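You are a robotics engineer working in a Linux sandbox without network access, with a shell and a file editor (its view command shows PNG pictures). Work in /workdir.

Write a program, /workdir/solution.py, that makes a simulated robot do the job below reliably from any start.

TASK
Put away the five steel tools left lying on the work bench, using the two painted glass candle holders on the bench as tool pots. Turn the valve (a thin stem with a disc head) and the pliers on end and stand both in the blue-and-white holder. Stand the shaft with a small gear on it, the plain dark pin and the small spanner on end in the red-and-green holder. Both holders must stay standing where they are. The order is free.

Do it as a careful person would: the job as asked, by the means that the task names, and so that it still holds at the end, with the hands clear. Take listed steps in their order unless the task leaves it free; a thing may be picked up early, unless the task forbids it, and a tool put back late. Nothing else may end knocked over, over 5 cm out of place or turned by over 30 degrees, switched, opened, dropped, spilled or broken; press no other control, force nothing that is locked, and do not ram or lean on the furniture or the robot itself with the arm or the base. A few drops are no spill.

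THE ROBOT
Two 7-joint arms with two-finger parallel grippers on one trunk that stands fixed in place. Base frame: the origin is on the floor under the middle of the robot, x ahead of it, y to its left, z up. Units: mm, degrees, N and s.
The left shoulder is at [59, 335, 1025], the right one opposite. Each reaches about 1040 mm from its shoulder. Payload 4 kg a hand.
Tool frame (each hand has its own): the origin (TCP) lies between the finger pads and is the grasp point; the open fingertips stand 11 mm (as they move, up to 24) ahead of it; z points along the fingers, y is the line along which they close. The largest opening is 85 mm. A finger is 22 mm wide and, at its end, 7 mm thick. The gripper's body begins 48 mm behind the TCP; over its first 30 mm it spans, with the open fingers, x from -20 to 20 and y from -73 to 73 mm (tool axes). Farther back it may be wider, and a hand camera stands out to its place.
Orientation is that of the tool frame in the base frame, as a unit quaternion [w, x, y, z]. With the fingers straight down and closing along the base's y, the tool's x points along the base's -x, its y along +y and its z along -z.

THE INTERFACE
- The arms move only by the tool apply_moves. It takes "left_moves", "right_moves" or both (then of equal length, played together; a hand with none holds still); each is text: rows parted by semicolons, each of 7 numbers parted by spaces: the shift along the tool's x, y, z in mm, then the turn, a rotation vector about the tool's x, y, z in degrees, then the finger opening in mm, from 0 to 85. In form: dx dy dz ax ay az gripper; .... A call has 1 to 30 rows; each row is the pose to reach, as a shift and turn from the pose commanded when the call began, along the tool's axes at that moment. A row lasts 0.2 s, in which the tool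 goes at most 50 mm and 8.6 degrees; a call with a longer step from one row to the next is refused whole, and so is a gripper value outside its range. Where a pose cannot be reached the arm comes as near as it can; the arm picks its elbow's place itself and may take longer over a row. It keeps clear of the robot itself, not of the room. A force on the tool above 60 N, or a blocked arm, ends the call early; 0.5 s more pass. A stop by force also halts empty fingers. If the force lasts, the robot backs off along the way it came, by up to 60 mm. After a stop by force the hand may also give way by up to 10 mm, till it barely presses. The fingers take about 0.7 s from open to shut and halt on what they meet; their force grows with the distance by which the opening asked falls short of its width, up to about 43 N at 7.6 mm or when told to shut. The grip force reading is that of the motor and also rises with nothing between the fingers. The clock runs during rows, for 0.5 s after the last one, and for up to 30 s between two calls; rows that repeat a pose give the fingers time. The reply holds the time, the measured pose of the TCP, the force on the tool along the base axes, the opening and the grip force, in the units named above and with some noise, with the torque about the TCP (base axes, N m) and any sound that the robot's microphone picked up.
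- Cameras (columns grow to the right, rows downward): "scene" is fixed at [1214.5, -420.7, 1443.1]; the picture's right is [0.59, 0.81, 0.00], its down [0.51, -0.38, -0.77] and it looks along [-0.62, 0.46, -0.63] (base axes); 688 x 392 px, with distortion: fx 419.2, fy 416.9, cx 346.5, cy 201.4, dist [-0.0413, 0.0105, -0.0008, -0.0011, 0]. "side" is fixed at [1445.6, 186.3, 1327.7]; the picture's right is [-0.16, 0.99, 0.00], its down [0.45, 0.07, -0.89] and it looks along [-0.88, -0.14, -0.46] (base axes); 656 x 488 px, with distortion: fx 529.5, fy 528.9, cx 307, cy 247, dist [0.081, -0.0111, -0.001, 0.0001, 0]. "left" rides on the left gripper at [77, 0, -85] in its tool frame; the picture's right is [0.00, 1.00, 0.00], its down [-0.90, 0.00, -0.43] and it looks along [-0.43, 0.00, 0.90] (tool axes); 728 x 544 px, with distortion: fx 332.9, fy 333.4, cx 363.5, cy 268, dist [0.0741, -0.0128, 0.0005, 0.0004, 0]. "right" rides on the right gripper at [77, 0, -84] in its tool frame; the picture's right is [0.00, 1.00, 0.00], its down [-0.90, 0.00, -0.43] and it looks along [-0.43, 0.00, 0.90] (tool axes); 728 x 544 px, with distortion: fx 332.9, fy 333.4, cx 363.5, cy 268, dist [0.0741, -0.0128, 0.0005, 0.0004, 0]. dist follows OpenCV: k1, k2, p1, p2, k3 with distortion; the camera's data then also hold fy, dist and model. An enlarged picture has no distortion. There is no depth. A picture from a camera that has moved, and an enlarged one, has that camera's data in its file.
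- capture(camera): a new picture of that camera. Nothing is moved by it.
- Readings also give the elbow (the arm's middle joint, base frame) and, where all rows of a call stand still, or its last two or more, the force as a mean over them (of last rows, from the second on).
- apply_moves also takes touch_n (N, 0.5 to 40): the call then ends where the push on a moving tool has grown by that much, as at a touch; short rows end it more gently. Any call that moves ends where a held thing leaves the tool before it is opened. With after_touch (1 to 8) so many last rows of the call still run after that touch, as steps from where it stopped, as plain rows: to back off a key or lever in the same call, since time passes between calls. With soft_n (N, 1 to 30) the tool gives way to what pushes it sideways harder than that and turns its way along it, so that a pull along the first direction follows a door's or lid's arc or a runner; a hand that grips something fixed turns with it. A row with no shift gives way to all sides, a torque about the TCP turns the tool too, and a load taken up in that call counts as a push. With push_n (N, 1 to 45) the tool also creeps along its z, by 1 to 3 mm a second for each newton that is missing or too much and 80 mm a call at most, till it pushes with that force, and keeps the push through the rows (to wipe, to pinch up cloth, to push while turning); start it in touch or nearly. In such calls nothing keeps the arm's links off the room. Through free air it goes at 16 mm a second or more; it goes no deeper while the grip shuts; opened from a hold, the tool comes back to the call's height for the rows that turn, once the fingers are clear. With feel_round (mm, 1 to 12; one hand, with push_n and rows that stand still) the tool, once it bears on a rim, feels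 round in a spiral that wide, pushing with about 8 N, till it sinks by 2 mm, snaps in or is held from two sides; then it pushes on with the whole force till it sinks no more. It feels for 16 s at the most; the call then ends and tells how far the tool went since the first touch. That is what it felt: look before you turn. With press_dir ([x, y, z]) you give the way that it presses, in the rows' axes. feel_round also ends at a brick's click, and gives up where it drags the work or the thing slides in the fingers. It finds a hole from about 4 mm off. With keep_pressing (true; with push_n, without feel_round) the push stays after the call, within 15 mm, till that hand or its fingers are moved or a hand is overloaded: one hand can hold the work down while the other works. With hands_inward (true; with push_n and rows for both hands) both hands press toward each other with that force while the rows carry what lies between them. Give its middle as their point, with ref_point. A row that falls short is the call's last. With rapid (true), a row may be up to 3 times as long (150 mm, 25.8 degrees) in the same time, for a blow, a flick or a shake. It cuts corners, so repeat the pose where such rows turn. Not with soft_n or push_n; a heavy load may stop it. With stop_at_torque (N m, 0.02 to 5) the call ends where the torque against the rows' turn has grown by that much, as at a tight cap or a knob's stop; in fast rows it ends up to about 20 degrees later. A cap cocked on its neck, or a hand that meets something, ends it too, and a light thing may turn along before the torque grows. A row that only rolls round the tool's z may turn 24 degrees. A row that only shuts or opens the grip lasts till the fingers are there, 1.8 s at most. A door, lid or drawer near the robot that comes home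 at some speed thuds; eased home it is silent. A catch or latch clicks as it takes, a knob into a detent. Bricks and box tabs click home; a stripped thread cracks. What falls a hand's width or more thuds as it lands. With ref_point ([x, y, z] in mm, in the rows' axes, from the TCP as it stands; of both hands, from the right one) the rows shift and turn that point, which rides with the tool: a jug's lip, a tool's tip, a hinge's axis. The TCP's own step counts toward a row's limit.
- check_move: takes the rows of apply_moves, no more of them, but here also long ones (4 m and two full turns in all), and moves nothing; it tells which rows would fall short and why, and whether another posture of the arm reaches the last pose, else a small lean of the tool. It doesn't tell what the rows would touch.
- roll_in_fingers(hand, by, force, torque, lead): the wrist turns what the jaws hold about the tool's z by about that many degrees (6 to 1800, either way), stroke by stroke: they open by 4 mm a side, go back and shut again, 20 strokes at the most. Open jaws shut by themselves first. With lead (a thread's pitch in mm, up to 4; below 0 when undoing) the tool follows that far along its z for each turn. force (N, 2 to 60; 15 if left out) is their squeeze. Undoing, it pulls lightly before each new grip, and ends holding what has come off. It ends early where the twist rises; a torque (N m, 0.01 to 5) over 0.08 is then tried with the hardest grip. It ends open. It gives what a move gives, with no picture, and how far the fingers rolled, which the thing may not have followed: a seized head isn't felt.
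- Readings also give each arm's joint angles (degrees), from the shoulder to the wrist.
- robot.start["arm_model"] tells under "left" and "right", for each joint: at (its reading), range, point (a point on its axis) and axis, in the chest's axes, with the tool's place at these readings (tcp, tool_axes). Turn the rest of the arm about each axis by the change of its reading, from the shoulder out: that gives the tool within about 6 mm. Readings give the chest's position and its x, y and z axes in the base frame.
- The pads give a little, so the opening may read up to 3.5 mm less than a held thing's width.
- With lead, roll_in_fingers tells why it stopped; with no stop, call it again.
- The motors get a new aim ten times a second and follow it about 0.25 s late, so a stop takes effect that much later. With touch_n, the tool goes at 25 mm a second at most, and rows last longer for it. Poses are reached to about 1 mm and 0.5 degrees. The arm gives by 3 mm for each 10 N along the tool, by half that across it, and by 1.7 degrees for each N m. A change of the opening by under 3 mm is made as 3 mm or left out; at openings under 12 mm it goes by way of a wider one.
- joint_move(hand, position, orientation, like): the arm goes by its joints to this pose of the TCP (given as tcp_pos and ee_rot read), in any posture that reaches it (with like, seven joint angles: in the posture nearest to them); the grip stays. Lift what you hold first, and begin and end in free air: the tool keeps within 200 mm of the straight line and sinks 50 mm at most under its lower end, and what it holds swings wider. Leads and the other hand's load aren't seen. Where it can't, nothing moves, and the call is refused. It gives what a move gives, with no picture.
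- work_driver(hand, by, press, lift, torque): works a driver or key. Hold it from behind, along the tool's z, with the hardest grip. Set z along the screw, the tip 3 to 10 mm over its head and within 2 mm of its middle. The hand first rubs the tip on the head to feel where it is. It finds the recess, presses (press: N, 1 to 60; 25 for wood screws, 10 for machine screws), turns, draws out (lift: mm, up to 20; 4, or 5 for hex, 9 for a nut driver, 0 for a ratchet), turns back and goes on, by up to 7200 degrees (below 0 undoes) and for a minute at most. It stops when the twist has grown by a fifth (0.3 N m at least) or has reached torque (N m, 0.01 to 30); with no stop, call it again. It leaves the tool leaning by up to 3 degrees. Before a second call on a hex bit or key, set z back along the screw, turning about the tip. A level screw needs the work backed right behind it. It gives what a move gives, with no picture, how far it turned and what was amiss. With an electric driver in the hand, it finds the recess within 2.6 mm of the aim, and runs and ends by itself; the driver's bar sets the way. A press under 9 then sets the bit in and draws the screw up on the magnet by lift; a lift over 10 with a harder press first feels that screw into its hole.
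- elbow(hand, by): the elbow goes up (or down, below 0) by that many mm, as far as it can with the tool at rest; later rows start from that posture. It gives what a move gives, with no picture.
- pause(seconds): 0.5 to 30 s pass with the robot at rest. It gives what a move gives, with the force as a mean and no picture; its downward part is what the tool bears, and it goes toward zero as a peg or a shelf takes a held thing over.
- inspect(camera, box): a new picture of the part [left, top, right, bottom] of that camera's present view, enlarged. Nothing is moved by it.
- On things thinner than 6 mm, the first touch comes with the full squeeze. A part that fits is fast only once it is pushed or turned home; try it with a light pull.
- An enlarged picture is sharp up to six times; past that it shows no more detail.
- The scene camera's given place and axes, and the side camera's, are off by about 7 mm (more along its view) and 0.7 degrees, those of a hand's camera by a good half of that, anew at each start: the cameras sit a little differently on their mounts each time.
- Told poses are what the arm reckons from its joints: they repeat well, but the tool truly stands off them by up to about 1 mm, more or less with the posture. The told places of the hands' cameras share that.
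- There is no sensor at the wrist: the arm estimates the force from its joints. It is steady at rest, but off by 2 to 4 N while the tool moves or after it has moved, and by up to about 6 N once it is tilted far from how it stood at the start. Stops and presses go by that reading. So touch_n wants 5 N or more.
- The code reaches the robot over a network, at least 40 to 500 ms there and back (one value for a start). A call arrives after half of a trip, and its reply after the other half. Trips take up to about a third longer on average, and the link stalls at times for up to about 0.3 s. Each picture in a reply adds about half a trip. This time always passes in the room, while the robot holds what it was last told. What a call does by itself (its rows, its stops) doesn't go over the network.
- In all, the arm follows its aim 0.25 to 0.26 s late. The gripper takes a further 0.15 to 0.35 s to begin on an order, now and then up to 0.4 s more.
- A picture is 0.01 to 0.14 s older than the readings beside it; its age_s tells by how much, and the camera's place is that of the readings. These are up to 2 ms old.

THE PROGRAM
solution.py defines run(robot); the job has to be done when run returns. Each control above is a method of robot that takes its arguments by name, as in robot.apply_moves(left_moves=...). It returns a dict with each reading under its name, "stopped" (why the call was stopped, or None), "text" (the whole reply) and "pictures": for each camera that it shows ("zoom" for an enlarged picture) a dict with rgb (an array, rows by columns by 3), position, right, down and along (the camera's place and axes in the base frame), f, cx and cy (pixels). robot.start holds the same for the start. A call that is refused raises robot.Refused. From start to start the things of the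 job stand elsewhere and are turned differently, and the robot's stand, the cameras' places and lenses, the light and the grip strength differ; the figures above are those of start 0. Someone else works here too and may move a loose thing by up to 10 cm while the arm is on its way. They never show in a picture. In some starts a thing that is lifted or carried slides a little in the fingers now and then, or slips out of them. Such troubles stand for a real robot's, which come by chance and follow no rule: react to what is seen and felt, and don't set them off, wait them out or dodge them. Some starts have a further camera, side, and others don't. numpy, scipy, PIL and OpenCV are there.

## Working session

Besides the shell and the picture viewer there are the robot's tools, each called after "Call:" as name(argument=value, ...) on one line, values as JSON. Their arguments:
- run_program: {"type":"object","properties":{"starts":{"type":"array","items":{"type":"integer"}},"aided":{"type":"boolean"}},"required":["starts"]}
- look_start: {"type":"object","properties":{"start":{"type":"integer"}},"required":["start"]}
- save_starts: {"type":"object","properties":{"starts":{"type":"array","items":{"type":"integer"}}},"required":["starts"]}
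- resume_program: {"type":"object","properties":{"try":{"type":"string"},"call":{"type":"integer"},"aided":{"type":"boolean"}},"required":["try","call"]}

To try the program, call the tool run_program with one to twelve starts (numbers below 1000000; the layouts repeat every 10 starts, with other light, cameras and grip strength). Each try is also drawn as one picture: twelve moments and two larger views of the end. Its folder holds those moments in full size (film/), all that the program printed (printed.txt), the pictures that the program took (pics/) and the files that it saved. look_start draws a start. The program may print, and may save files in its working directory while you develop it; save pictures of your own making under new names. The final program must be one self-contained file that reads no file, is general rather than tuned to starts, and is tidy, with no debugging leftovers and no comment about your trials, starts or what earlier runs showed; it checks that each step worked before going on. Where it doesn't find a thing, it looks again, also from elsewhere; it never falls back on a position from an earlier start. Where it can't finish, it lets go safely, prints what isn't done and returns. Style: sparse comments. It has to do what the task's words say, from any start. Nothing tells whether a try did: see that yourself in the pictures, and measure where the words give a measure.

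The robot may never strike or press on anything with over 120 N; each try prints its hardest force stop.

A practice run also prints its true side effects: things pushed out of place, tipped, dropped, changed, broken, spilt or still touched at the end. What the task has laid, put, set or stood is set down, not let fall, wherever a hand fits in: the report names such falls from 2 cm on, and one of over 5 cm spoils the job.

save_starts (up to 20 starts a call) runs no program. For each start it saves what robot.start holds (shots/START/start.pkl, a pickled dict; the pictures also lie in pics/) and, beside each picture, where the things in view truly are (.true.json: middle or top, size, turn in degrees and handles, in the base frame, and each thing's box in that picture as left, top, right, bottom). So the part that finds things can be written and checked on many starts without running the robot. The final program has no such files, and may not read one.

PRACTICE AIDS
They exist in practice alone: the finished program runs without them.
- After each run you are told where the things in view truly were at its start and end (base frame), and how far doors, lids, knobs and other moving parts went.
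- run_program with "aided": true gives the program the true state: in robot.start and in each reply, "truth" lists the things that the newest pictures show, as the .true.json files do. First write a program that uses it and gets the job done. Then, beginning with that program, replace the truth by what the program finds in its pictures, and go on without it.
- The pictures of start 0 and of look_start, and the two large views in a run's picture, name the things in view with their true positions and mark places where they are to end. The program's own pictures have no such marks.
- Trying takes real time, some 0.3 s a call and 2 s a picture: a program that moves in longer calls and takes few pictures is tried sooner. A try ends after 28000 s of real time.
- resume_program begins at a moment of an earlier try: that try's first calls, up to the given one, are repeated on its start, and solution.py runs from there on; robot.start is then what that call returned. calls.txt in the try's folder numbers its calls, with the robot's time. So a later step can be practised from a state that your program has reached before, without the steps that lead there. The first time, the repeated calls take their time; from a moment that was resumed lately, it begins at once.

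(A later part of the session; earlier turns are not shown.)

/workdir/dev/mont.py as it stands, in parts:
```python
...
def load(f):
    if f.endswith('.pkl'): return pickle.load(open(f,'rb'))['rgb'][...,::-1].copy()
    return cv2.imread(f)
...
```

View /tmp/m.png

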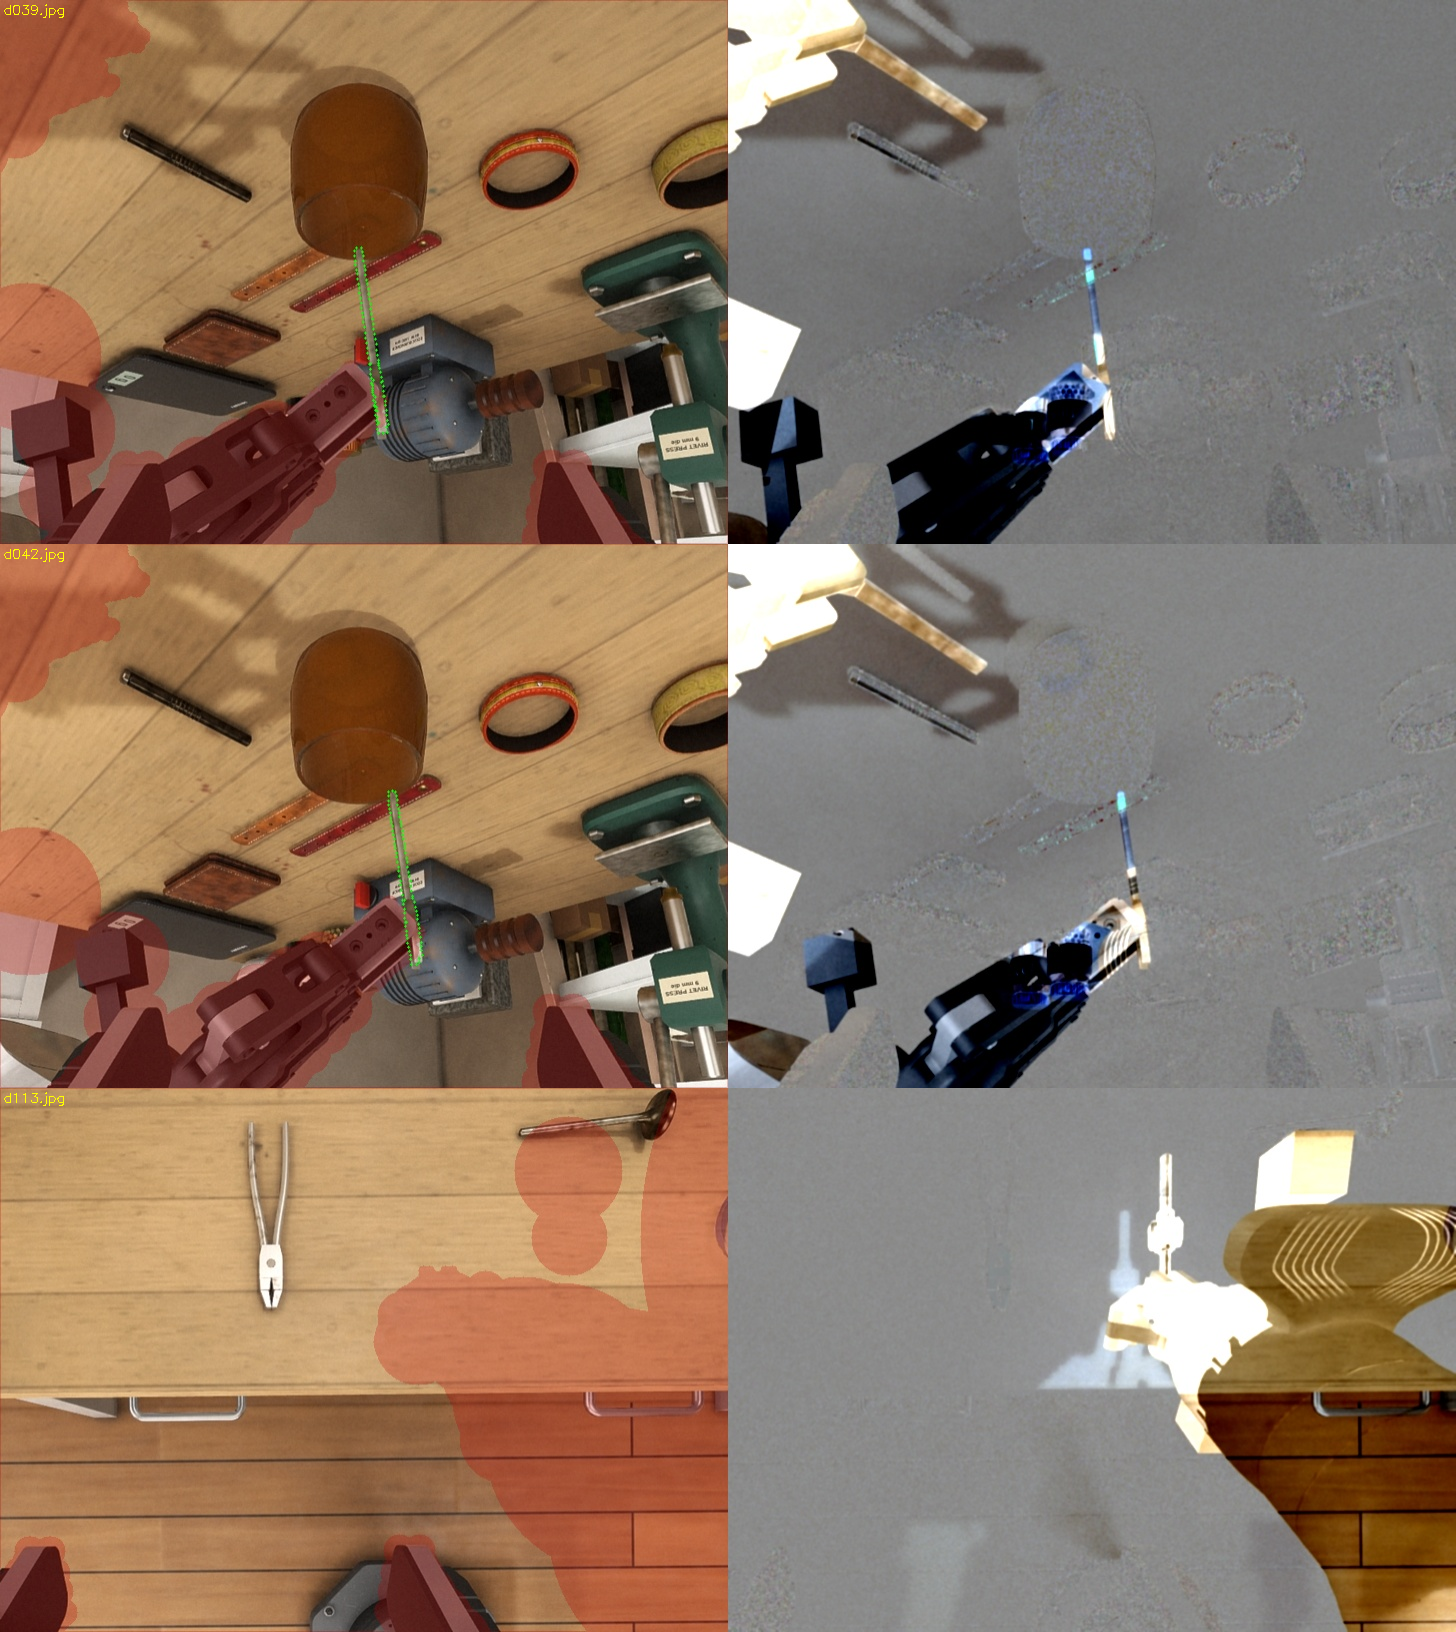

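```bash
cd /workdir && cat > dev/tr.py <<'EOF'
import pickle,sys
d,lo,hi,h=sys.argv[1],int(sys.argv[2]),int(sys.argv[3]),sys.argv[4]
start,calls=pickle.load(open(d+'/calls.pkl','rb'))
last=None
for i in range(lo,hi+1):
    n,k,r=calls[i-1]
    if isinstance(r,str): print(i,n,r); continue
    if n in('capture','inspect'):
        t=[(t['name'][:9],[int(v) for v in t.get('centre',t.get('top'))],t.get('tilt')) for t in r.get('truth',[]) if t['name'] in('old spanner','steel drift pin','pinion shaft','candle holder','engine valve','pair of pliers')]
        print(i,k['camera'],t)
    else: print(i,n,'%.1f'%r['time_s'],(r.get('stopped') or '')[:20],r.get(h+'_tcp_pos'),r.get(h+'_contact_force'),r.get(h+'_width'),[int(a) for a in r[h+'_joint angles']])
EOF
python3 dev/tr.py runs/010_start2 117 134 right | cut -c1-210; python3 dev/tr.py runs/010_start8 115 127 right | cut -c1-210; python3 dev/tr.py runs/010_start0 112 124 left | cut -c1-210
```

```text
117 joint_move 259.9  [669.5, -272.3, 1021.6] [-0.7, 0.8, -0.5] 9.2 [-22, 25, -36, 120, -28, -27, -144]
118 right [('engine va', [722, 104, 810], 82), ('candle ho', [633, -45, 806], None), ('pinion sh', [690, -269, 973], 6), ('candle ho', [733, -266, 806], None), ('steel dri', [753, -280, 853], 8), ('old spann', 
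119 left [('engine va', [722, 104, 810], 82), ('candle ho', [633, -45, 806], None), ('pinion sh', [690, -269, 973], 6), ('candle ho', [733, -266, 806], None), ('steel dri', [753, -280, 853], 8), ('old spann', [
120 apply_moves 264.0  [693.4, -269.3, 990.8] [-0.1, 0.2, -0.8] 9.2 [-19, 31, -35, 118, -27, -31, -143]
121 right [('engine va', [722, 104, 810], 82), ('candle ho', [633, -45, 806], None), ('pinion sh', [714, -267, 943], 6), ('candle ho', [733, -266, 806], None), ('steel dri', [753, -280, 853], 8), ('old spann', 
122 left [('engine va', [722, 104, 810], 82), ('candle ho', [633, -45, 806], None), ('pinion sh', [714, -267, 943], 6), ('candle ho', [733, -266, 806], None), ('steel dri', [753, -280, 853], 8), ('old spann', [
123 apply_moves 266.6  [694.9, -270.8, 992.3] [-0.6, 0.7, -0.9] 9.2 [-20, 31, -35, 117, -27, -30, -143]
124 apply_moves 270.1  [694.2, -270.5, 924.2] [0.0, 0.1, -1.4] 9.2 [-20, 42, -36, 120, -19, -43, -145]
125 apply_moves 272.1  [691.4, -269.9, 914.0] [0.9, 0.3, -0.6] 9.2 [-20, 44, -36, 121, -18, -45, -145]
126 apply_moves 274.4 stopped in row 8 (ri [692.1, -270.2, 911.2] [0.9, -0.2, 0.8] 9.2 [-19, 44, -36, 121, -19, -45, -145]
127 right [('engine va', [722, 104, 810], 82), ('candle ho', [633, -45, 806], None), ('pinion sh', [713, -268, 862], 6), ('candle ho', [732, -267, 806], None), ('steel dri', [740, -272, 844], 39), ('old spann',
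128 left [('engine va', [722, 104, 810], 82), ('candle ho', [633, -45, 806], None), ('pinion sh', [713, -268, 862], 6), ('candle ho', [732, -267, 806], None), ('steel dri', [740, -272, 844], 39), ('old spann', 
129 apply_moves 276.7  [692.2, -270.2, 911.2] [1.0, -0.1, 0.4] 18.0 [-19, 44, -36, 121, -19, -45, -145]
130 apply_moves 278.9  [655.2, -273.6, 949.0] [1.7, 0.4, -0.5] 18.0 [-22, 36, -38, 127, -21, -42, -146]
131 apply_moves 280.2  [656.2, -273.0, 1001.3] [0.2, 0.4, -0.8] 18.0 [-23, 27, -38, 124, -27, -32, -144]
132 apply_moves 282.2  [656.3, -273.1, 1000.3] [-0.1, 0.5, -0.5] 85.2 [-23, 27, -38, 124, -27, -33, -144]
133 right [('engine va', [722, 104, 810], 82), ('candle ho', [633, -45, 806], None), ('pinion sh', [712, -268, 862], 7), ('candle ho', [732, -267, 806], None), ('steel dri', [740, -272, 844], 39), ('old spann',
134 left [('engine va', [722, 104, 810], 82), ('candle ho', [633, -45, 806], None), ('pinion sh', [712, -268, 862], 7), ('candle ho', [732, -267, 806], None), ('steel dri', [740, -272, 844], 39), ('old spann', 
115 right [('engine va', [772, 104, 810], 82), ('candle ho', [687, -41, 806], None), ('pinion sh', [777, -248, 944], 6), ('candle ho', [793, -247, 806], None), ('steel dri', [814, -263, 853], 8), ('old spann', 
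116 left [('engine va', [772, 104, 810], 82), ('candle ho', [687, -41, 806], None), ('pinion sh', [778, -248, 944], 6), ('candle ho', [793, -247, 806], None), ('steel dri', [814, -263, 853], 8), ('old spann', [
117 apply_moves 236.1  [757.8, -251.6, 991.9] [0.2, 2.6, -1.4] 9.2 [-13, 36, -30, 106, -32, -26, -137]
118 apply_moves 239.5  [758.9, -251.2, 925.6] [0.6, 3.2, -0.9] 9.2 [-14, 45, -32, 108, -26, -35, -140]
119 apply_moves 241.3  [755.1, -251.3, 914.8] [1.1, 2.7, -1.7] 9.2 [-14, 47, -33, 109, -24, -37, -140]
120 apply_moves 243.6 stopped in row 9 (ri [756.8, -251.2, 911.1] [0.1, 2.9, 0.9] 9.2 [-14, 47, -33, 108, -24, -38, -140]
121 right [('engine va', [772, 104, 810], 82), ('candle ho', [687, -41, 806], None), ('pinion sh', [777, -249, 862], 6), ('candle ho', [793, -247, 806], None), ('steel dri', [814, -263, 853], 8), ('old spann', 
122 left [('engine va', [772, 104, 810], 82), ('candle ho', [687, -41, 806], None), ('pinion sh', [777, -249, 862], 6), ('candle ho', [793, -247, 806], None), ('steel dri', [814, -263, 853], 8), ('old spann', [
123 apply_moves 245.5  [755.9, -251.0, 911.3] [0.5, 3.3, 0.4] 18.0 [-14, 47, -33, 108, -24, -38, -140]
124 apply_moves 247.5  [719.7, -255.1, 949.9] [0.4, 3.8, 0.3] 18.0 [-17, 40, -35, 115, -26, -37, -141]
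125 apply_moves 248.7  [719.8, -253.7, 1000.7] [1.5, 1.9, -0.4] 18.0 [-16, 32, -33, 112, -33, -28, -138]
126 apply_moves 250.6  [719.6, -253.5, 1000.6] [1.4, 2.0, -0.4] 85.3 [-16, 32, -33, 112, -33, -28, -138]
127 right [('engine va', [772, 104, 810], 82), ('candle ho', [687, -41, 806], None), ('pinion sh', [787, -246, 850], 42), ('candle ho', [793, -247, 806], None), ('steel dri', [814, -263, 853], 8), ('old spann',
112 apply_moves 227.1  [797.2, -174.5, 992.7] [1.7, -0.6, -2.3] 9.3 [33, 62, -34, 48, 94, 47, 99]
113 left [('engine va', [822, 153, 810], 82), ('candle ho', [706, 33, 806], None), ('pinion sh', [817, -176, 946], 6), ('candle ho', [834, -176, 806], None), ('steel dri', [857, -186, 853], 8), ('old spann', [8
114 right [('engine va', [822, 153, 810], 82), ('candle ho', [706, 33, 806], None), ('pinion sh', [817, -176, 947], 6), ('candle ho', [834, -176, 806], None), ('steel dri', [857, -186, 853], 8), ('old spann', [
115 apply_moves 228.7  [796.8, -175.3, 992.2] [1.5, -0.2, -1.9] 9.3 [33, 62, -33, 49, 96, 47, 96]
116 apply_moves 232.2  [796.8, -175.0, 924.6] [2.0, -0.9, -2.0] 9.3 [33, 67, -30, 52, 102, 45, 86]
117 apply_moves 234.0  [793.4, -175.2, 913.7] [2.2, -1.0, -2.0] 9.3 [33, 67, -29, 53, 104, 44, 84]
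118 apply_moves 236.4  [795.2, -175.4, 908.5] [1.3, -1.3, 2.4] 9.3 [34, 68, -29, 52, 104, 45, 83]
119 left [('engine va', [822, 153, 810], 82), ('candle ho', [706, 33, 806], None), ('pinion sh', [816, -178, 862], 7), ('candle ho', [834, -176, 806], None), ('steel dri', [857, -186, 853], 8), ('old spann', [8
120 right [('engine va', [822, 153, 810], 82), ('candle ho', [706, 33, 806], None), ('pinion sh', [816, -178, 862], 7), ('candle ho', [834, -176, 806], None), ('steel dri', [857, -186, 853], 8), ('old spann', [
121 apply_moves 238.5  [794.6, -175.0, 905.7] [2.6, -1.1, -0.5] 17.7 [34, 68, -29, 52, 103, 45, 84]
122 apply_moves 240.8  [758.7, -168.7, 949.0] [3.0, -0.5, -1.8] 17.7 [34, 60, -29, 62, 103, 47, 80]
123 apply_moves 242.3  [758.1, -169.4, 999.5] [2.0, 0.0, -1.3] 17.7 [33, 57, -32, 59, 98, 49, 88]
124 apply_moves 244.1  [758.0, -169.4, 999.6] [2.0, -0.1, -1.5] 85.3 [33, 57, -32, 59, 98, 49, 88]
```

```bash
cd /workdir && wc -l src/*.py && cat src/10_geo.py && cat src/20_arm.py
```

```text
  150 src/10_geo.py
  212 src/20_arm.py
  164 src/30_view.py
  231 src/40_find.py
  268 src/50_plan.py
  387 src/60_job.py
 1412 total
from dataclasses import dataclass
import numpy as np
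from scipy.spatial.transform import Rotation as Rot

UP = np.array([0., 0, 1])


def unit(v):
    return v / np.linalg.norm(v, axis=-1, keepdims=True)


def heading(degrees):
    a = np.radians(degrees)
    return np.array([np.cos(a), np.sin(a), 0])


def turn(axis, degrees):
    return Rot.from_rotvec(np.multiply.outer(degrees, axis), degrees=True).as_matrix()


def pose(rot, pos):
    T = np.eye(4)
    T[:3, :3], T[:3, 3] = rot, pos
    return T


def shifted(T, by):
    return pose(T[:3, :3], T[:3, 3] + by)


def carry(T, points):
    return points @ np.swapaxes(T[..., :3, :3], -1, -2) + T[..., None, :3, 3]


def rise_of(T):
    """The direction along a standing tool from its foot to its top."""
    return T[:3, 0] * np.sign(T[2, 0])


def loft(sections, half_thickness=None, sides=12):
    """Convex pieces along x between sections (x, y, half width); round unless a thickness is given."""
    a = np.arange(sides) * 2 * np.pi / sides
    if half_thickness:
        rings = [np.array([[x, y + i * r, k * half_thickness] for i, k in ((1, 1), (-1, 1), (-1, -1), (1, -1))]) for x, y, r in sections]
    else:
        rings = [np.column_stack([np.full(sides, x), y + r * np.cos(a), r * np.sin(a)]) for x, y, r in sections]
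    return [np.array(pair, float) for pair in zip(rings, rings[1:]) if pair[0][0, 0] != pair[1][0, 0]]


def mirrored(pieces):
    return pieces + [p * [1, -1, 1] for p in pieces]


def skin(pieces, step=5):
    out = []
    for a, b in pieces:
        n = int(np.linalg.norm(b - a, axis=1).max() / step) + 2
        out += [a + t * (b - a) for t in np.linspace(0, 1, n)]
    points = np.vstack(out)
    return points[np.unique(np.round(points / 3.5), axis=0, return_index=True)[1]]


@dataclass(eq=False)
class Tool:
    """A tool's long axis is its x. A grip is (end that goes down, x of the pinch, width there)."""
    name: str
    holder: str
    pieces: list
    height: float
    least: float
    grips: list
    middle_grips: list
    offsets: tuple
    slots: tuple
    leans: tuple = (35, 45, 25, 15, 7, 0, -7)
    slope: float = 0
    flat: bool = False
    symmetric: bool = False
    stands: bool = False

    def __post_init__(self):
        self.pose, self.last_seen, self.stored, self.tried = None, None, False, []
        self.points = skin(self.pieces)
        self.half = self.points[:, 0].max()

    def lying(self, x, y, yaw, bench):
        return pose(turn(UP, yaw) @ turn([0, 1, 0], self.slope), [x, y, bench + self.height])


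def make_tools():
    spanner = (loft([(-34, 0, 11.8), (-27, 0, 11.2), (-16, 0, 5), (49, 0, 4.5)], 2)
               + mirrored(loft([(-49, 6.7, 1), (-43, 8.2, 2.5), (-34, 8.7, 3.1)], 2)))
    pin = loft([(-46.5, 0, 4.5), (46.5, 0, 4.5)])
    shaft = loft([(-56.5, 0, 4.5), (-44, 0, 4.5), (-44, 0, 3.8), (-14, 0, 3.8), (-14, 0, 6), (-10, 0, 6), (-10, 0, 11.5),
                  (8.5, 0, 11.5), (8.5, 0, 6), (16, 0, 6), (16, 0, 4), (56.5, 0, 4)])
    valve = loft([(-54, 0, 17.5), (-51, 0, 17.5), (-47.5, 0, 10), (-42.5, 0, 3.8), (-35, 0, 2.9), (54, 0, 2.8)], sides=16)
    pliers = (loft([(-54, 0, 9.7), (-35, 0, 9.7), (-26, 0, 7.5)], 4)
              + mirrored(loft([(-78, 2.2, 2.3), (-64, 4.5, 4.5), (-54, 4.8, 4.9)], 4))
              + mirrored(loft([(-26, 5, 3.2), (-10, 7, 3.2), (10, 10.8, 3.2), (30, 13.6, 3), (50, 14.6, 3), (78, 14.3, 2.8)])))
    return [
        Tool('spanner', 'red', spanner, height=2, least=0.53, grips=[(1, -33, 23.6), (-1, 37, 9.3)], middle_grips=[(-4, 10)],
             offsets=(20, 17, 14), slots=(-35, 45), flat=True),
        Tool('pin', 'red', pin, height=4.6, least=0.58, grips=[(1, -37, 9), (-1, 37, 9)], middle_grips=[(0, 9)],
             offsets=(18, 15, 12), slots=(-35, 45), symmetric=True),
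        Tool('gear shaft', 'red', shaft, height=11.5, least=0.37, grips=[(1, -40, 9), (-1, 40, 9)], middle_grips=[(-30, 9), (30, 9)],
             offsets=(12, 9), slots=(185,), symmetric=True),
        Tool('valve', 'blue', valve, height=10.2, least=0.45, grips=[(-1, 32, 6)], middle_grips=[(-22, 6)],
             offsets=(-7,), slots=(-10,), slope=8, stands=True),
        Tool('pliers', 'blue', pliers, height=4, least=0.4, grips=[(1, -43, 19.4)], middle_grips=[(-43, 19.4)],
             offsets=(18, 15), slots=(-10,), leans=(25, 35, 15, 45, 7, 0, -7), flat=True)]


class Holder:
    HEIGHT, FLOOR = 75, 6

    def __init__(self, name, scale):
        self.name, self.centre, self.seen = name, None, False
        self.levels = np.array([0., 4, 14, 28, 48, 75])
        self.radii = np.array([31., 33.5, 37, 39, 38.2, 35]) * scale
        self.mouth = self.radii[-1] - 3
        rings = loft([(z, 0, r) for z, r in zip(self.levels, self.radii)], sides=32)
        self.pieces = [np.vstack(rings)[..., [1, 2, 0]]]

    def distance(self, points):
        d = points - self.centre
        r, z = np.hypot(d[..., 0], d[..., 1]), d[..., 2]
        wall = np.maximum(self.mouth - r, r - np.interp(z, self.levels, self.radii))
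        return np.where(z > self.HEIGHT, np.hypot(np.maximum(wall, 0), z - self.HEIGHT), wall)


def tip_ahead(opening):
    return 24 - 57 * (1 - np.sqrt(1 - (opening / 114 - 0.093) ** 2))


def fingertips(opening):
    return np.array([[x, y, tip_ahead(opening)] for x in (-11, 11) for y in (-opening / 2 - 7, opening / 2 + 7)])


def hand_balls(opening):
    """The hand as balls (x, y, z, radius) in the tool frame."""
    y, tip = opening / 2, tip_ahead(opening)
    side = [(x, y + k, tip - 1, 1) for x in (-10, -3, 3, 10) for k in (1, 6)]
    side += [(k * (11 - r), y + r, tip - back, r) for k in (-1, 0, 1) for back, r in ((4, 3.5), (9, 3.5), (14, 3.8), (20, 4.2), (26, 5), (33, 6))]
    for t in np.linspace(0, 1, 4):
        side += [(x, (1 - t) * (y + 12) + t * (50 + y / 4), (1 - t) * (tip - 46) - t * 68, 11) for x in (-8, 8)]
    side += [(x, k, -62, 14) for x in (-6, 6) for k in (10, 30)] + [(0, 45, -85, 22), (0, 18, -90, 26)]
    side = np.array(side, float)
    body = [(0, 0, -112, 40), (0, 0, -145, 46), (0, 0, -185, 48), (0, 0, -230, 48), (0, 0, -275, 50), (0, 0, -310, 52),
            (82, 0, -94, 21), (58, 0, -112, 14), (-42, 0, -120, 22)]
    return np.vstack([side, side * [1, -1, 1, 1], body])
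import numpy as np
from scipy.spatial.transform import Rotation as Rot

WRIST = 310
REACH = 716
CAMERA = np.array([77., 0, -85])


class Trouble(Exception):
    pass


class Refusal(Trouble):
    """A move that could not be begun."""


class Missing(Trouble):
    """A thing that was looked for from all round."""


class Chain:
    """Kinematics of one arm, for many postures at once."""
    SEEDS = np.radians([[0, 40, -40, 80, j5, j6, j7] for j5 in (-120, 0, 120) for j6 in (-55, 55) for j7 in (-100, 100)])

    def __init__(self, model, chest, axes):
        A = np.array(axes, float).T
        self.at = np.radians(model['at'])
        self.low, self.high = np.radians(model['range']).T
        self.point = np.array(model['point']) @ A.T + chest
        self.axis = unit(np.array(model['axis']) @ A.T)
        self.tool = pose(Rot.from_matrix(A @ np.array(model['tool_axes']).T).as_matrix(), A @ model['tcp'] + chest)
        self.skew = [np.cross(np.eye(3), a) for a in self.axis]
        self.shoulder = self.point[1]

    def forward(self, q):
        T = np.tile(np.eye(4), (len(q), 1, 1))
        R, t, points, axes = T[:, :3, :3], T[:, :3, 3], [], []
        for i, K in enumerate(self.skew):
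            points.append(R @ self.point[i] + t)
            axes.append(R @ self.axis[i])
            a = (q[:, i] - self.at[i])[:, None, None]
            R = R @ (np.eye(3) + np.sin(a) * K + (1 - np.cos(a)) * (K @ K))
            t = points[-1] - R @ self.point[i]
        T[:, :3, :3], T[:, :3, 3] = R, t
        return T @ self.tool, np.stack(points, 1), np.stack(axes, 1)

    def solve(self, goal, q, steps=14, elbow=None):
        for k in range(steps):
            T, points, axes = self.forward(q)
            e = np.hstack([(goal[..., :3, 3] - T[:, :3, 3]) / 300,
                           Rot.from_matrix(goal[..., :3, :3] @ T[:, :3, :3].transpose(0, 2, 1)).as_rotvec()])
            size = np.linalg.norm(e, axis=1)
            e *= np.minimum(1, 0.5 / (size + 1e-9))[:, None]
            J = np.concatenate([np.cross(axes, T[:, None, :3, 3] - points) / 300, axes], 2)
            pull = np.zeros(q.shape)
            if elbow is not None and k < steps - 6:
                pull[:, 2] = 0.25 * (elbow - q[:, 2])
            Jt = J.transpose(0, 2, 1)
            step = J @ np.linalg.solve(Jt @ J + 5e-4 * np.eye(6), e[..., None] - Jt @ pull[..., None])
            q = np.clip(q + pull + step[..., 0], self.low + 0.05, self.high - 0.05)
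        return q, size < 0.005

    def stretch(self, T):
        return np.linalg.norm(T[..., :3, 3] - WRIST * T[..., :3, 2] - self.shoulder, axis=-1)

    def drawn_in(self, T, reach=REACH):
        d = T[:3, 3] - WRIST * T[:3, 2] - self.shoulder
        flat = np.hypot(d[0], d[1])
        return shifted(T, -d * [1, 1, 0] / flat * max(0, flat - np.sqrt(max(reach ** 2 - d[2] ** 2, 0))))

    def postures(self, poses, near):
        """Postures at the first pose from which straight moves lead through the others: (cost, first, last), best first."""
        seeds = np.vstack([near, np.tile(self.SEEDS, (3, 1))])
        elbow = np.radians(np.r_[-40, np.repeat([-60, -35, -10], len(self.SEEDS))])
        first, ok = self.solve(poses[0], seeds, 32, elbow)
        first = first[ok]
        q, cost = first, self.strain(first)
        for T in between(poses, 45)[1:]:
            if not len(q):
                break
            nxt, ok = self.solve(T, q, 6)
            ok &= np.abs(nxt - q).max(1) < 0.6
            first, q, cost = first[ok], nxt[ok], np.maximum(cost, self.strain(nxt))[ok]
        cost = cost + 0.6 * np.linalg.norm(first - near, axis=1)
        out = []
        for i in np.argsort(cost):
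            if all(np.abs(first[i] - f).max() > 0.2 for _, f, _ in out):
                out.append((cost[i], first[i], q[i]))
        return out

    def strain(self, q):
        room = np.minimum(q - self.low, self.high - q)
        limits = np.maximum(0, 0.4 - room).sum(1) * 12
        straight_wrist = np.maximum(0, 0.35 - np.abs(q[:, 5])) * 8
        return limits + straight_wrist + np.abs(q[:, 2] + 0.6) + 10 * np.maximum(0, np.abs(q[:, 0]) - 1.4)

    def balls(self, q, opening, held=None):
        """Centres and radii of balls that cover forearm, hand and held points, which may have pivoted."""
        T, joints, _ = self.forward(q)
        hand = hand_balls(opening)
        if held is not None:
            hand = np.vstack([hand, np.c_[held, 6 + 0.2 * np.linalg.norm(held - [0, 0, 20], axis=1)]])
        links = [joints[:, a] + t * (joints[:, b] - joints[:, a]) for a, b in ((1, 3), (3, 5)) for t in (0.4, 0.6, 0.8, 1)]
        return np.concatenate([carry(T, hand[:, :3]), np.stack(links, 1)], 1), np.r_[hand[:, 3], np.full(len(links), 58)]


def between(poses, step):
    out = [poses[0]]
    for a, b in zip(poses, poses[1:]):
        rotation = Rot.from_matrix(b[:3, :3] @ a[:3, :3].T).as_rotvec()
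        n = int(max(np.linalg.norm(b[:3, 3] - a[:3, 3]), 200 * np.linalg.norm(rotation)) / step) + 1
        out += [pose(Rot.from_rotvec(t * rotation).as_matrix() @ a[:3, :3], a[:3, 3] + t * (b[:3, 3] - a[:3, 3]))
                for t in np.arange(1, n + 1) / n]
    return np.array(out)


class Arm:
    def __init__(self, robot, name, readings):
        self.robot, self.name, self.readings = robot, name, readings
        self.side = 1 if name == 'left' else -1
        self.chain = Chain(robot.start['arm_model'][name], np.array(robot.start['chest position']), robot.start['chest axes'])
        self.opening, self.mount = 85, np.zeros(6)
        self.tool, self.held = None, None
        self.first = robot.start['pictures'][name]
        self.camera = np.linalg.inv(self.pose) @ pose(np.column_stack([self.first[k] for k in ('right', 'down', 'along')]), self.first['position'])

    def read(self, key):
        return np.array(self.readings[f'{self.name}_{key}'], float)

    @property
    def pose(self):
        return pose(Rot.from_quat(np.roll(self.read('ee_rot'), -1)).as_matrix(), self.read('tcp_pos'))

    @property
    def joints(self):
        return np.radians(self.read('joint angles'))

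    @property
    def width(self):
        return float(self.read('width'))

    def call(self, control, **arguments):
        try:
            reply = control(**arguments)
        except self.robot.Refused as why:
            raise Refusal(f'a move was refused ({why})')
        self.readings.update(reply)
        if self.tool is not None and self.opening == 0 and (self.width < 1.5 or 'left the tool' in (reply['stopped'] or '')):
            log('SLIP', self.width, self.pose[:3, 3], reply['stopped'])  #D
            tool, self.tool = self.tool, None
            tool.last_seen = self.pose[:3, 3]
            raise Trouble(f'the {tool.name} slipped')
        return reply['stopped']

    def box(self, target, radius):
        """The part of the hand camera's picture that lies round a target."""
        c = carry(np.linalg.inv(self.pose @ self.camera), target[None])[0]
        size, scale = np.array(self.first['rgb'].shape[1::-1]), self.first['f'] / max(c[2], 50)
        half = size * np.clip(radius * scale / size[1], 0.1, 0.5)
        middle = np.clip(c[:2] * scale + [self.first['cx'], self.first['cy']], half, size - half)
        return [int(v) for v in (*(middle - half), *(middle + half))]

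    def picture(self, box=None):
        if box is None:
            return self.robot.capture(camera=self.name)['pictures'][self.name]
        return self.robot.inspect(camera=self.name, box=box)['pictures']['zoom']

    def rows(self, rows, **options):
        text = ';'.join(' '.join(f'{v:.2f}' for v in (*row, self.opening)) for row in rows)
        return self.call(self.robot.apply_moves, **{f'{self.name}_moves': text}, **options)

    def line(self, goal, step=25, **options):
        """Goes straight to the pose; tells why it was stopped, if it was."""
        while True:
            d = np.linalg.inv(self.pose) @ goal
            move = np.r_[d[:3, 3], Rot.from_matrix(d[:3, :3]).as_rotvec(degrees=True)]
            n = int(max(np.linalg.norm(move[:3]) / step, np.linalg.norm(move[3:]) / 5)) + 1
            before = self.pose
            stopped = self.rows([move * (i + 1) / n for i in range(min(n, 30))], **options)
            if stopped or n <= 30:
                return stopped
            if np.abs(self.pose - before).max() < 0.3:
                return 'the arm makes no way'

    def go(self, goal, step=25, **options):
        stopped = self.line(goal, step, **options)
        if stopped or np.linalg.norm(self.pose[:3, 3] - goal[:3, 3]) > 6:
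            raise Trouble(f'the {self.name} hand fell short ({stopped})')

    def nudge(self, by):
        return self.rows([np.r_[by @ self.pose[:3, :3], 0, 0, 0]])

    def fingers(self, opening):
        self.opening = min(opening, 85)
        return self.rows(np.zeros((2, 6)))

    def wait(self, seconds):
        self.call(self.robot.pause, seconds=seconds)

    def swing(self, q, goal=None):
        if goal is None:
            goal = self.chain.forward(q[None])[0][0]
        stopped = self.call(self.robot.joint_move, hand=self.name, position=goal[:3, 3].tolist(), like=np.degrees(q).tolist(),
                            orientation=np.roll(Rot.from_matrix(goal[:3, :3]).as_quat(), 1).tolist())
        if stopped:
            raise Trouble(f'the {self.name} arm was stopped ({stopped})')


def camera_at(place, azimuth, tilt, roll):
    """Hand pose with its camera at a place; the fingers lean from straight down toward the azimuth."""
    R = turn(UP, azimuth) @ turn([0, -1, 0], tilt) @ np.diag([-1., 1, -1]) @ turn(UP, roll)
    return pose(R, np.array(place) - R @ CAMERA)
```

```bash
cd /workdir && cat src/50_plan.py
```

```text
import itertools
from types import SimpleNamespace

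import numpy as np
from scipy.spatial import cKDTree


def bearing(v):
    return np.degrees(np.arctan2(v[1], v[0]))


def apart(a, b):
    return np.abs((np.subtract(a, b) + 180) % 360 - 180)


def tight(room, wanted):
    return max(0, wanted - room) ** 2 / wanted


class Scene:
    """What stands in the way, as it is known now."""

    def __init__(self, bench, bench_map, holders, tools):
        self.bench, self.map = bench, bench_map
        self.holders = [h for h in holders if h.centre is not None]
        self.tools = [t for t in tools if t.pose is not None]
        self.tree = cKDTree(np.vstack([carry(t.pose, t.points) for t in self.tools] + [np.zeros((1, 3))]))

    def to_holders(self, points):
        return np.min([h.distance(points) for h in self.holders] + [np.full(points.shape[:-1], 999.)], 0)

    def to_tools(self, points, within=120):
        return np.minimum(self.tree.query(points, distance_upper_bound=within)[0], within)

    def room(self, centres, radii, within=120):
        return np.minimum(self.to_holders(centres), self.to_tools(centres, within)) - radii

    def hand_room(self, poses, opening):
        """Least clearance of the hand; its fingers may come down to the bench."""
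        balls = hand_balls(opening)
        centres, radii = carry(poses, balls[:, :3]), balls[:, 3]
        body = radii > 10
        return min(self.room(centres[..., ~body, :], radii[~body], 18).min(), self.room(centres[..., body, :], radii[body], 64).min(),
                   (centres[..., body, 2] - radii[body]).min() - self.bench - 3)


def pinch_point(lean, side, width, height):
    """Middle of the pad's level section at a height over its lowest corner, in the tool frame."""
    s, c = np.sin(np.radians(abs(lean))), np.cos(np.radians(lean))
    run = min(22, height / max(s, 1e-6))
    return np.array([side * (1 if lean >= 0 else -1) * (run / 2 - 11), 0, tip_ahead(width) - (height - run * s / 2) / c])


def grasp_of(tool, choice, bench):
    """Hand pose for the grasp, and the tool's pose in the hand once the pads have squared it.

    The fingers lean toward the tool's foot; with side 1 the camera is on the foot's side too."""
    end, x, width, lean, side, yaw, roll = choice
    toward_foot = unit(end * tool.pose[:3, 0] * [1, 1, 0])
    s, c = np.sin(np.radians(lean)), np.cos(np.radians(lean))
    z, across = s * toward_foot - c * UP, side * (c * toward_foot + s * UP)
    square = np.column_stack([across, np.cross(z, across), z])
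    point = tool.pose[:3, 3] + x * tool.pose[:3, 0]
    opening = width + 16 + abs(yaw) / 3
    depth = point[2] - bench - 0.5 - (opening / 2 + 7) * abs(np.sin(np.radians(roll)))
    pinch = pinch_point(lean, side, width, max(1, depth))
    R = turn(UP, yaw) @ turn(toward_foot, roll) @ square
    return SimpleNamespace(choice=choice, end=end, width=width, opening=opening, pose=pose(R, point - R @ pinch), pinch=pinch,
                           held=np.linalg.inv(pose(square, point - square @ pinch)) @ tool.pose)


def grasps(arms, tool, scene, grips, leans):
    """Grasps within reach, cheapest first."""
    out = []
    skews = [(yaw, 0) for yaw in (0, 7, -7, 14, -14)]
    if not tool.flat:
        skews += [(yaw, roll) for yaw in (14, -14, 22, -22) for roll in (6, -6)]
    for (end, x, width), lean, side, (yaw, roll), arm in itertools.product(grips, leans, (1, -1), skews, arms):
        g = grasp_of(tool, (end, x, width, lean, side, yaw, roll), scene.bench)
        stretch = arm.chain.stretch(g.pose)
        if stretch < REACH + 8:
            g.arm = arm
            g.cost = 0.7 * leans.index(lean) + (side < 0) + abs(yaw) / 4 + abs(roll) / 2 + max(0, stretch - 690) / 30
            out.append(g)
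    return sorted(out, key=lambda g: g.cost)


def approach(g, scene):
    """Adds the way to a grasp and its cost; false if there is none."""
    chain = g.arm.chain
    g.look = chain.drawn_in(shifted(g.pose, 50 * UP - 45 * g.pose[:3, 2]))
    way = [g.look, shifted(g.pose, 8 * UP), g.pose, chain.drawn_in(shifted(g.pose, 50 * UP))]
    room = min(scene.hand_room(between(way, 10), g.opening), scene.hand_room(g.look, 85) - 3)
    g.postures = chain.postures(way, g.arm.joints) if room > 1.5 else []
    g.cost += tight(room, 7) + tight(scene.map.at(scene.map.bare, carry(g.pose, fingertips(g.opening))).min(), 4)
    return bool(g.postures)


def stances(tool, holder, g):
    """Poses of the tool in a holder at the origin, leaning on the rim toward +x, the hand's heading twisted from that.

    The foot stands near the wall, since a tool that leans far slides on the glass."""
    held_z = unit(g.held[2, :3] * [0, 1, 1])
    own = np.column_stack([[-g.end, 0, 0], held_z, np.cross([-g.end, 0, 0], held_z)])
    twists = (0,) if tool.stands else [way + by for way in (0, 180) for by in (0, 15, -15, 30, -30, 50, -50)]
    for offset, twist in itertools.product(tool.offsets, twists):
        best = None
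        for lean in (0,) if tool.stands else np.arange(4, 20, 0.5):
            up = turn([0, 1, 0], lean) @ UP
            out = unit(heading(twist) - up * (heading(twist) @ up))
            T = pose(np.column_stack([up, out, np.cross(up, out)]) @ own.T, [offset, 0, holder.FLOOR] + up * tool.half)
            T[2, 3] += holder.FLOOR - carry(T, tool.points)[:, 2].min()
            if holder.distance(carry(T, tool.points) + holder.centre).min() < 3:
                break
            best = T, lean
        if best:
            askew = min(apart(twist, 0), apart(twist, 180))
            yield best[0], askew / (20 if tool.flat else 35) + max(0, best[1] - 6.5) / 1.5


def placement(tool, holder, g, scene, near, shunned=(), limit=np.inf, like=None):
    """The best way to stand the held tool in the holder, or None."""
    chain, from_tool = g.arm.chain, np.linalg.inv(g.held)
    inside = [t for t in scene.tools if t.stored and t.holder == holder.name]
    taken = [bearing(rise_of(t.pose)) for t in inside if not t.stands]
    slots = [s for s in tool.slots if all(apart(s, a) > 40 for a in taken)] or tool.slots
    options = []
    for local, cost in stances(tool, holder, g):
        for direction in range(-175, 180, 10):
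            T = pose(turn(UP, direction), holder.centre) @ local
            P = T @ from_tool
            stretch = chain.stretch(shifted(P, (holder.HEIGHT + 8) * UP))
            if stretch < REACH and P[2, 2] < 0.05:
                foot = T[:3, 3] - rise_of(T) * tool.half
                extra = sum(4 * max(0, 1 - np.linalg.norm(foot - f) / 12) for f in shunned)
                extra += 0 if like is None else np.abs(P[:3, :3] - like[:3, :3]).max() * 4
                options.append((cost + extra + min(apart(slots, direction).min() / 20, 3) + max(0, stretch - 690) / 30, direction, T, P, foot))
    release, rated = g.width + 9, []
    for cost, direction, T, P, foot in sorted(options, key=lambda o: o[0])[:400]:
        if cost > min([limit] + [r[0] + 0.7 for r in rated]):
            break
        away = shifted(P, 55 * unit(0.5 * UP - P[:3, 2]))
        room = scene.hand_room(between([P, away], 10), release)
        if room < 1:
            continue
        ways = []
        for inward in (0, -5) if tool.stands else (2, 6, 11):
            aside = -inward * heading(direction)
            way = [shifted(P, aside + (holder.HEIGHT + 8) * UP), shifted(P, aside + 16 * UP), shifted(P, 5 * rise_of(T))]
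            poses = between(way + [P], 8)
            points = carry(poses @ g.held, tool.points)
            walls = scene.to_holders(points).min(1)
            ways.append((tight(min(room, scene.hand_room(poses, g.width)), 6) + 0.6 * tight(scene.to_tools(points, 9).min() - 1, 7)
                         + tight(walls[:-4].min(), 6) + 3 * tight(walls.min(), 1) + abs(inward) / 100, way))
        squeeze, way = min(ways, key=lambda w: w[0])
        rated.append((cost + squeeze, SimpleNamespace(tool_pose=T, pose=P, way=way, away=away, release=release, foot=foot)))
    top = max([holder.centre[2] + holder.HEIGHT + 15] + [carry(t.pose, t.points)[:, 2].max() for t in inside])
    outward, best = unit((holder.centre - chain.shoulder) * [1, 1, 0]), None
    for cost, p in sorted(rated, key=lambda r: r[0])[:6]:
        if best and cost > best.cost:
            break
        p.stage = chain.drawn_in(shifted(p.pose, (top + 15 - p.foot[2]) * UP - 25 * outward))
        p.postures = chain.postures([p.stage] + p.way + [p.pose, p.away], near)
        if p.postures:
            p.cost = cost + 0.3 * p.postures[0][0]
            best = p if best is None or p.cost < best.cost else best
    return best


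def plan_transfer(arms, tool, holder, scene, others, limit=14):
    """The cheapest grasp from which the tool can be stood in its holder, or None."""
    best, places = None, {}
    for g in grasps(arms, tool, scene, tool.grips, tool.leans):
        if g.cost + 1.2 > limit:
            break
        if not approach(g, scene):
            continue
        hold = g.arm, g.choice[:5]
        if hold not in places:
            places[hold] = placement(tool, holder, g, others, g.postures[0][2], limit=limit - g.cost)
        g.place = places[hold]
        if g.place:
            total = g.cost + 0.3 * g.postures[0][0] + g.place.cost + 2 * tool.tried.count((g.arm, g.choice[:4]))
            if total < limit:
                best, limit = g, total
    return best


def resting_places(arm, tool, held, holder, scene, near):
    """Bare places to lay a held tool, handiest for its next grasp first: (tool pose, way down, postures)."""
    axis = np.linspace(-tool.half, tool.half, 7)[:, None] * [1, 0, 0]
    from_tool, options = np.linalg.inv(held), []
    for x, y, yaw in itertools.product(range(600, 800, 25), range(-520, 521, 40), range(0, 360, 30)):
        T = tool.lying(x, y, yaw, scene.bench)
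        if (T @ from_tool)[2, 2] > 0:
            T = T @ np.diag([1., -1, -1, 1])
        if arm.chain.stretch(T @ from_tool) < REACH - 10:
            awkward = min(apart(yaw + 90 - 90 * end, 0) / 40 for end, _, _ in tool.grips)
            options.append((awkward + np.hypot(x - 720, (y - holder.centre[1]) / 3) / 60, T))
    if not options:
        return
    poses = np.array([T for _, T in sorted(options, key=lambda o: o[0])])
    points = carry(poses, axis)
    clear = (scene.map.at(scene.map.bare, points) > 26) & (scene.map.at(scene.map.top, points) > 45) & (scene.room(points, 0) > 50)
    for T in poses[clear.all(1)][:40]:
        P = T @ from_tool
        way = [arm.chain.drawn_in(shifted(P, 50 * UP)), P]
        if scene.hand_room(between(way, 10), 60) > 5:
            postures = arm.chain.postures(way, near)
            if postures:
                yield T, way, postures


def arm_gap(centres, radii, other, postures):
    theirs, sizes = other.chain.balls(postures, 85)
    big, mine = sizes > 5.5, radii > 5.5
    theirs, sizes = theirs[:, big].reshape(-1, 3), np.tile(sizes[big], len(postures))
    return (np.linalg.norm(centres[:, mine, None] - theirs, axis=-1) - sizes - radii[mine, None]).min((1, 2)) - 12


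DETOURS = sorted(itertools.product((0, 70, -70, -150), (0, 90, -90), (0, 35, 70, 110, 160)),
                 key=lambda d: d[2] + 0.5 * abs(d[1]) + (0.5 * d[0] if d[0] > 0 else -0.9 * d[0]))


def route(arm, other, goal, scene, extra=0):
    """Postures that lead to the goal with the hand near a straight line, as low as is clear; or None."""
    chain, start = arm.chain, arm.joints
    held = None if arm.tool is None else carry(arm.held, arm.tool.points[::6])
    wrong = [h for h in scene.holders if arm.tool is not None and h.name != arm.tool.holder]

    def room(q):
        centres, radii = chain.balls(q, arm.width, held)
        things = np.minimum(scene.room(centres, radii, 85), centres[..., 2] - radii - scene.bench).min(1)
        return np.minimum(things, arm_gap(centres, radii, other, other.joints[None]))

    ends = chain.forward(np.array([start, goal]))[0][:, :3, 3]
    at_ends, fallback = room(np.array([start, goal])), None
    for detour in DETOURS:
        n = max(int(np.abs(goal - start).max() / 0.8) + 1, int(np.linalg.norm(ends[1] - ends[0]) / 260) + 1, 3 if any(detour) else 1) + extra
        t = np.arange(n + 1)[:, None] / n
        way = start + t * (goal - start)
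        if n > 1:
            T = chain.forward(way)[0]
            T[:, :3, 3] = ends[0] + t * (ends[1] - ends[0]) + detour * np.minimum(1, 3.5 * np.minimum(t, 1 - t))
            q, ok = chain.solve(np.array([chain.drawn_in(x) for x in T]), way)
            ok[[0, -1]] = False
            ok &= np.abs(q - way).max(1) < 0.9
            way[ok] = q[ok]
        dense = np.vstack([np.linspace(a, b, 12) for a, b in zip(way, way[1:])])
        T = chain.forward(dense)[0]
        tcp = T[:, :3, 3]
        wanted = np.min([np.full(len(dense), 24.)] + [r - 3 + 0.15 * np.linalg.norm(tcp - e, axis=1) for r, e in zip(at_ends, ends)], 0)
        if tcp[:, 0].max() < max(ends[:, 0].max(), 780) + 50 and (room(dense) > wanted).all():
            if all(np.linalg.norm(carry(T, held)[..., :2] - h.centre[:2], axis=-1).min() > 45 for h in wrong):
                return way[1:]
            fallback = way[1:] if fallback is None else fallback
    return fallback


def lookouts(arm, target, across):
    """Hand poses from which the camera sees the target against the bench, looking along +-across; cheapest first."""
    out = []
    for azimuth, distance, pitch, roll in itertools.product(range(-180, 180, 15), (300, 380, 460), (30, 42), (0, 180)):
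        place = target - distance * (np.cos(np.radians(pitch)) * heading(azimuth) - np.sin(np.radians(pitch)) * UP)
        T = camera_at(place, azimuth, 90 - pitch + (17 if roll else -17), roll)
        if 380 < arm.chain.stretch(T) < 705 and place[0] < 860:
            out.append((8 * (1 - abs(unit(target - place) @ across)) + distance / 200, T))
    return sorted(out, key=lambda o: o[0])
```

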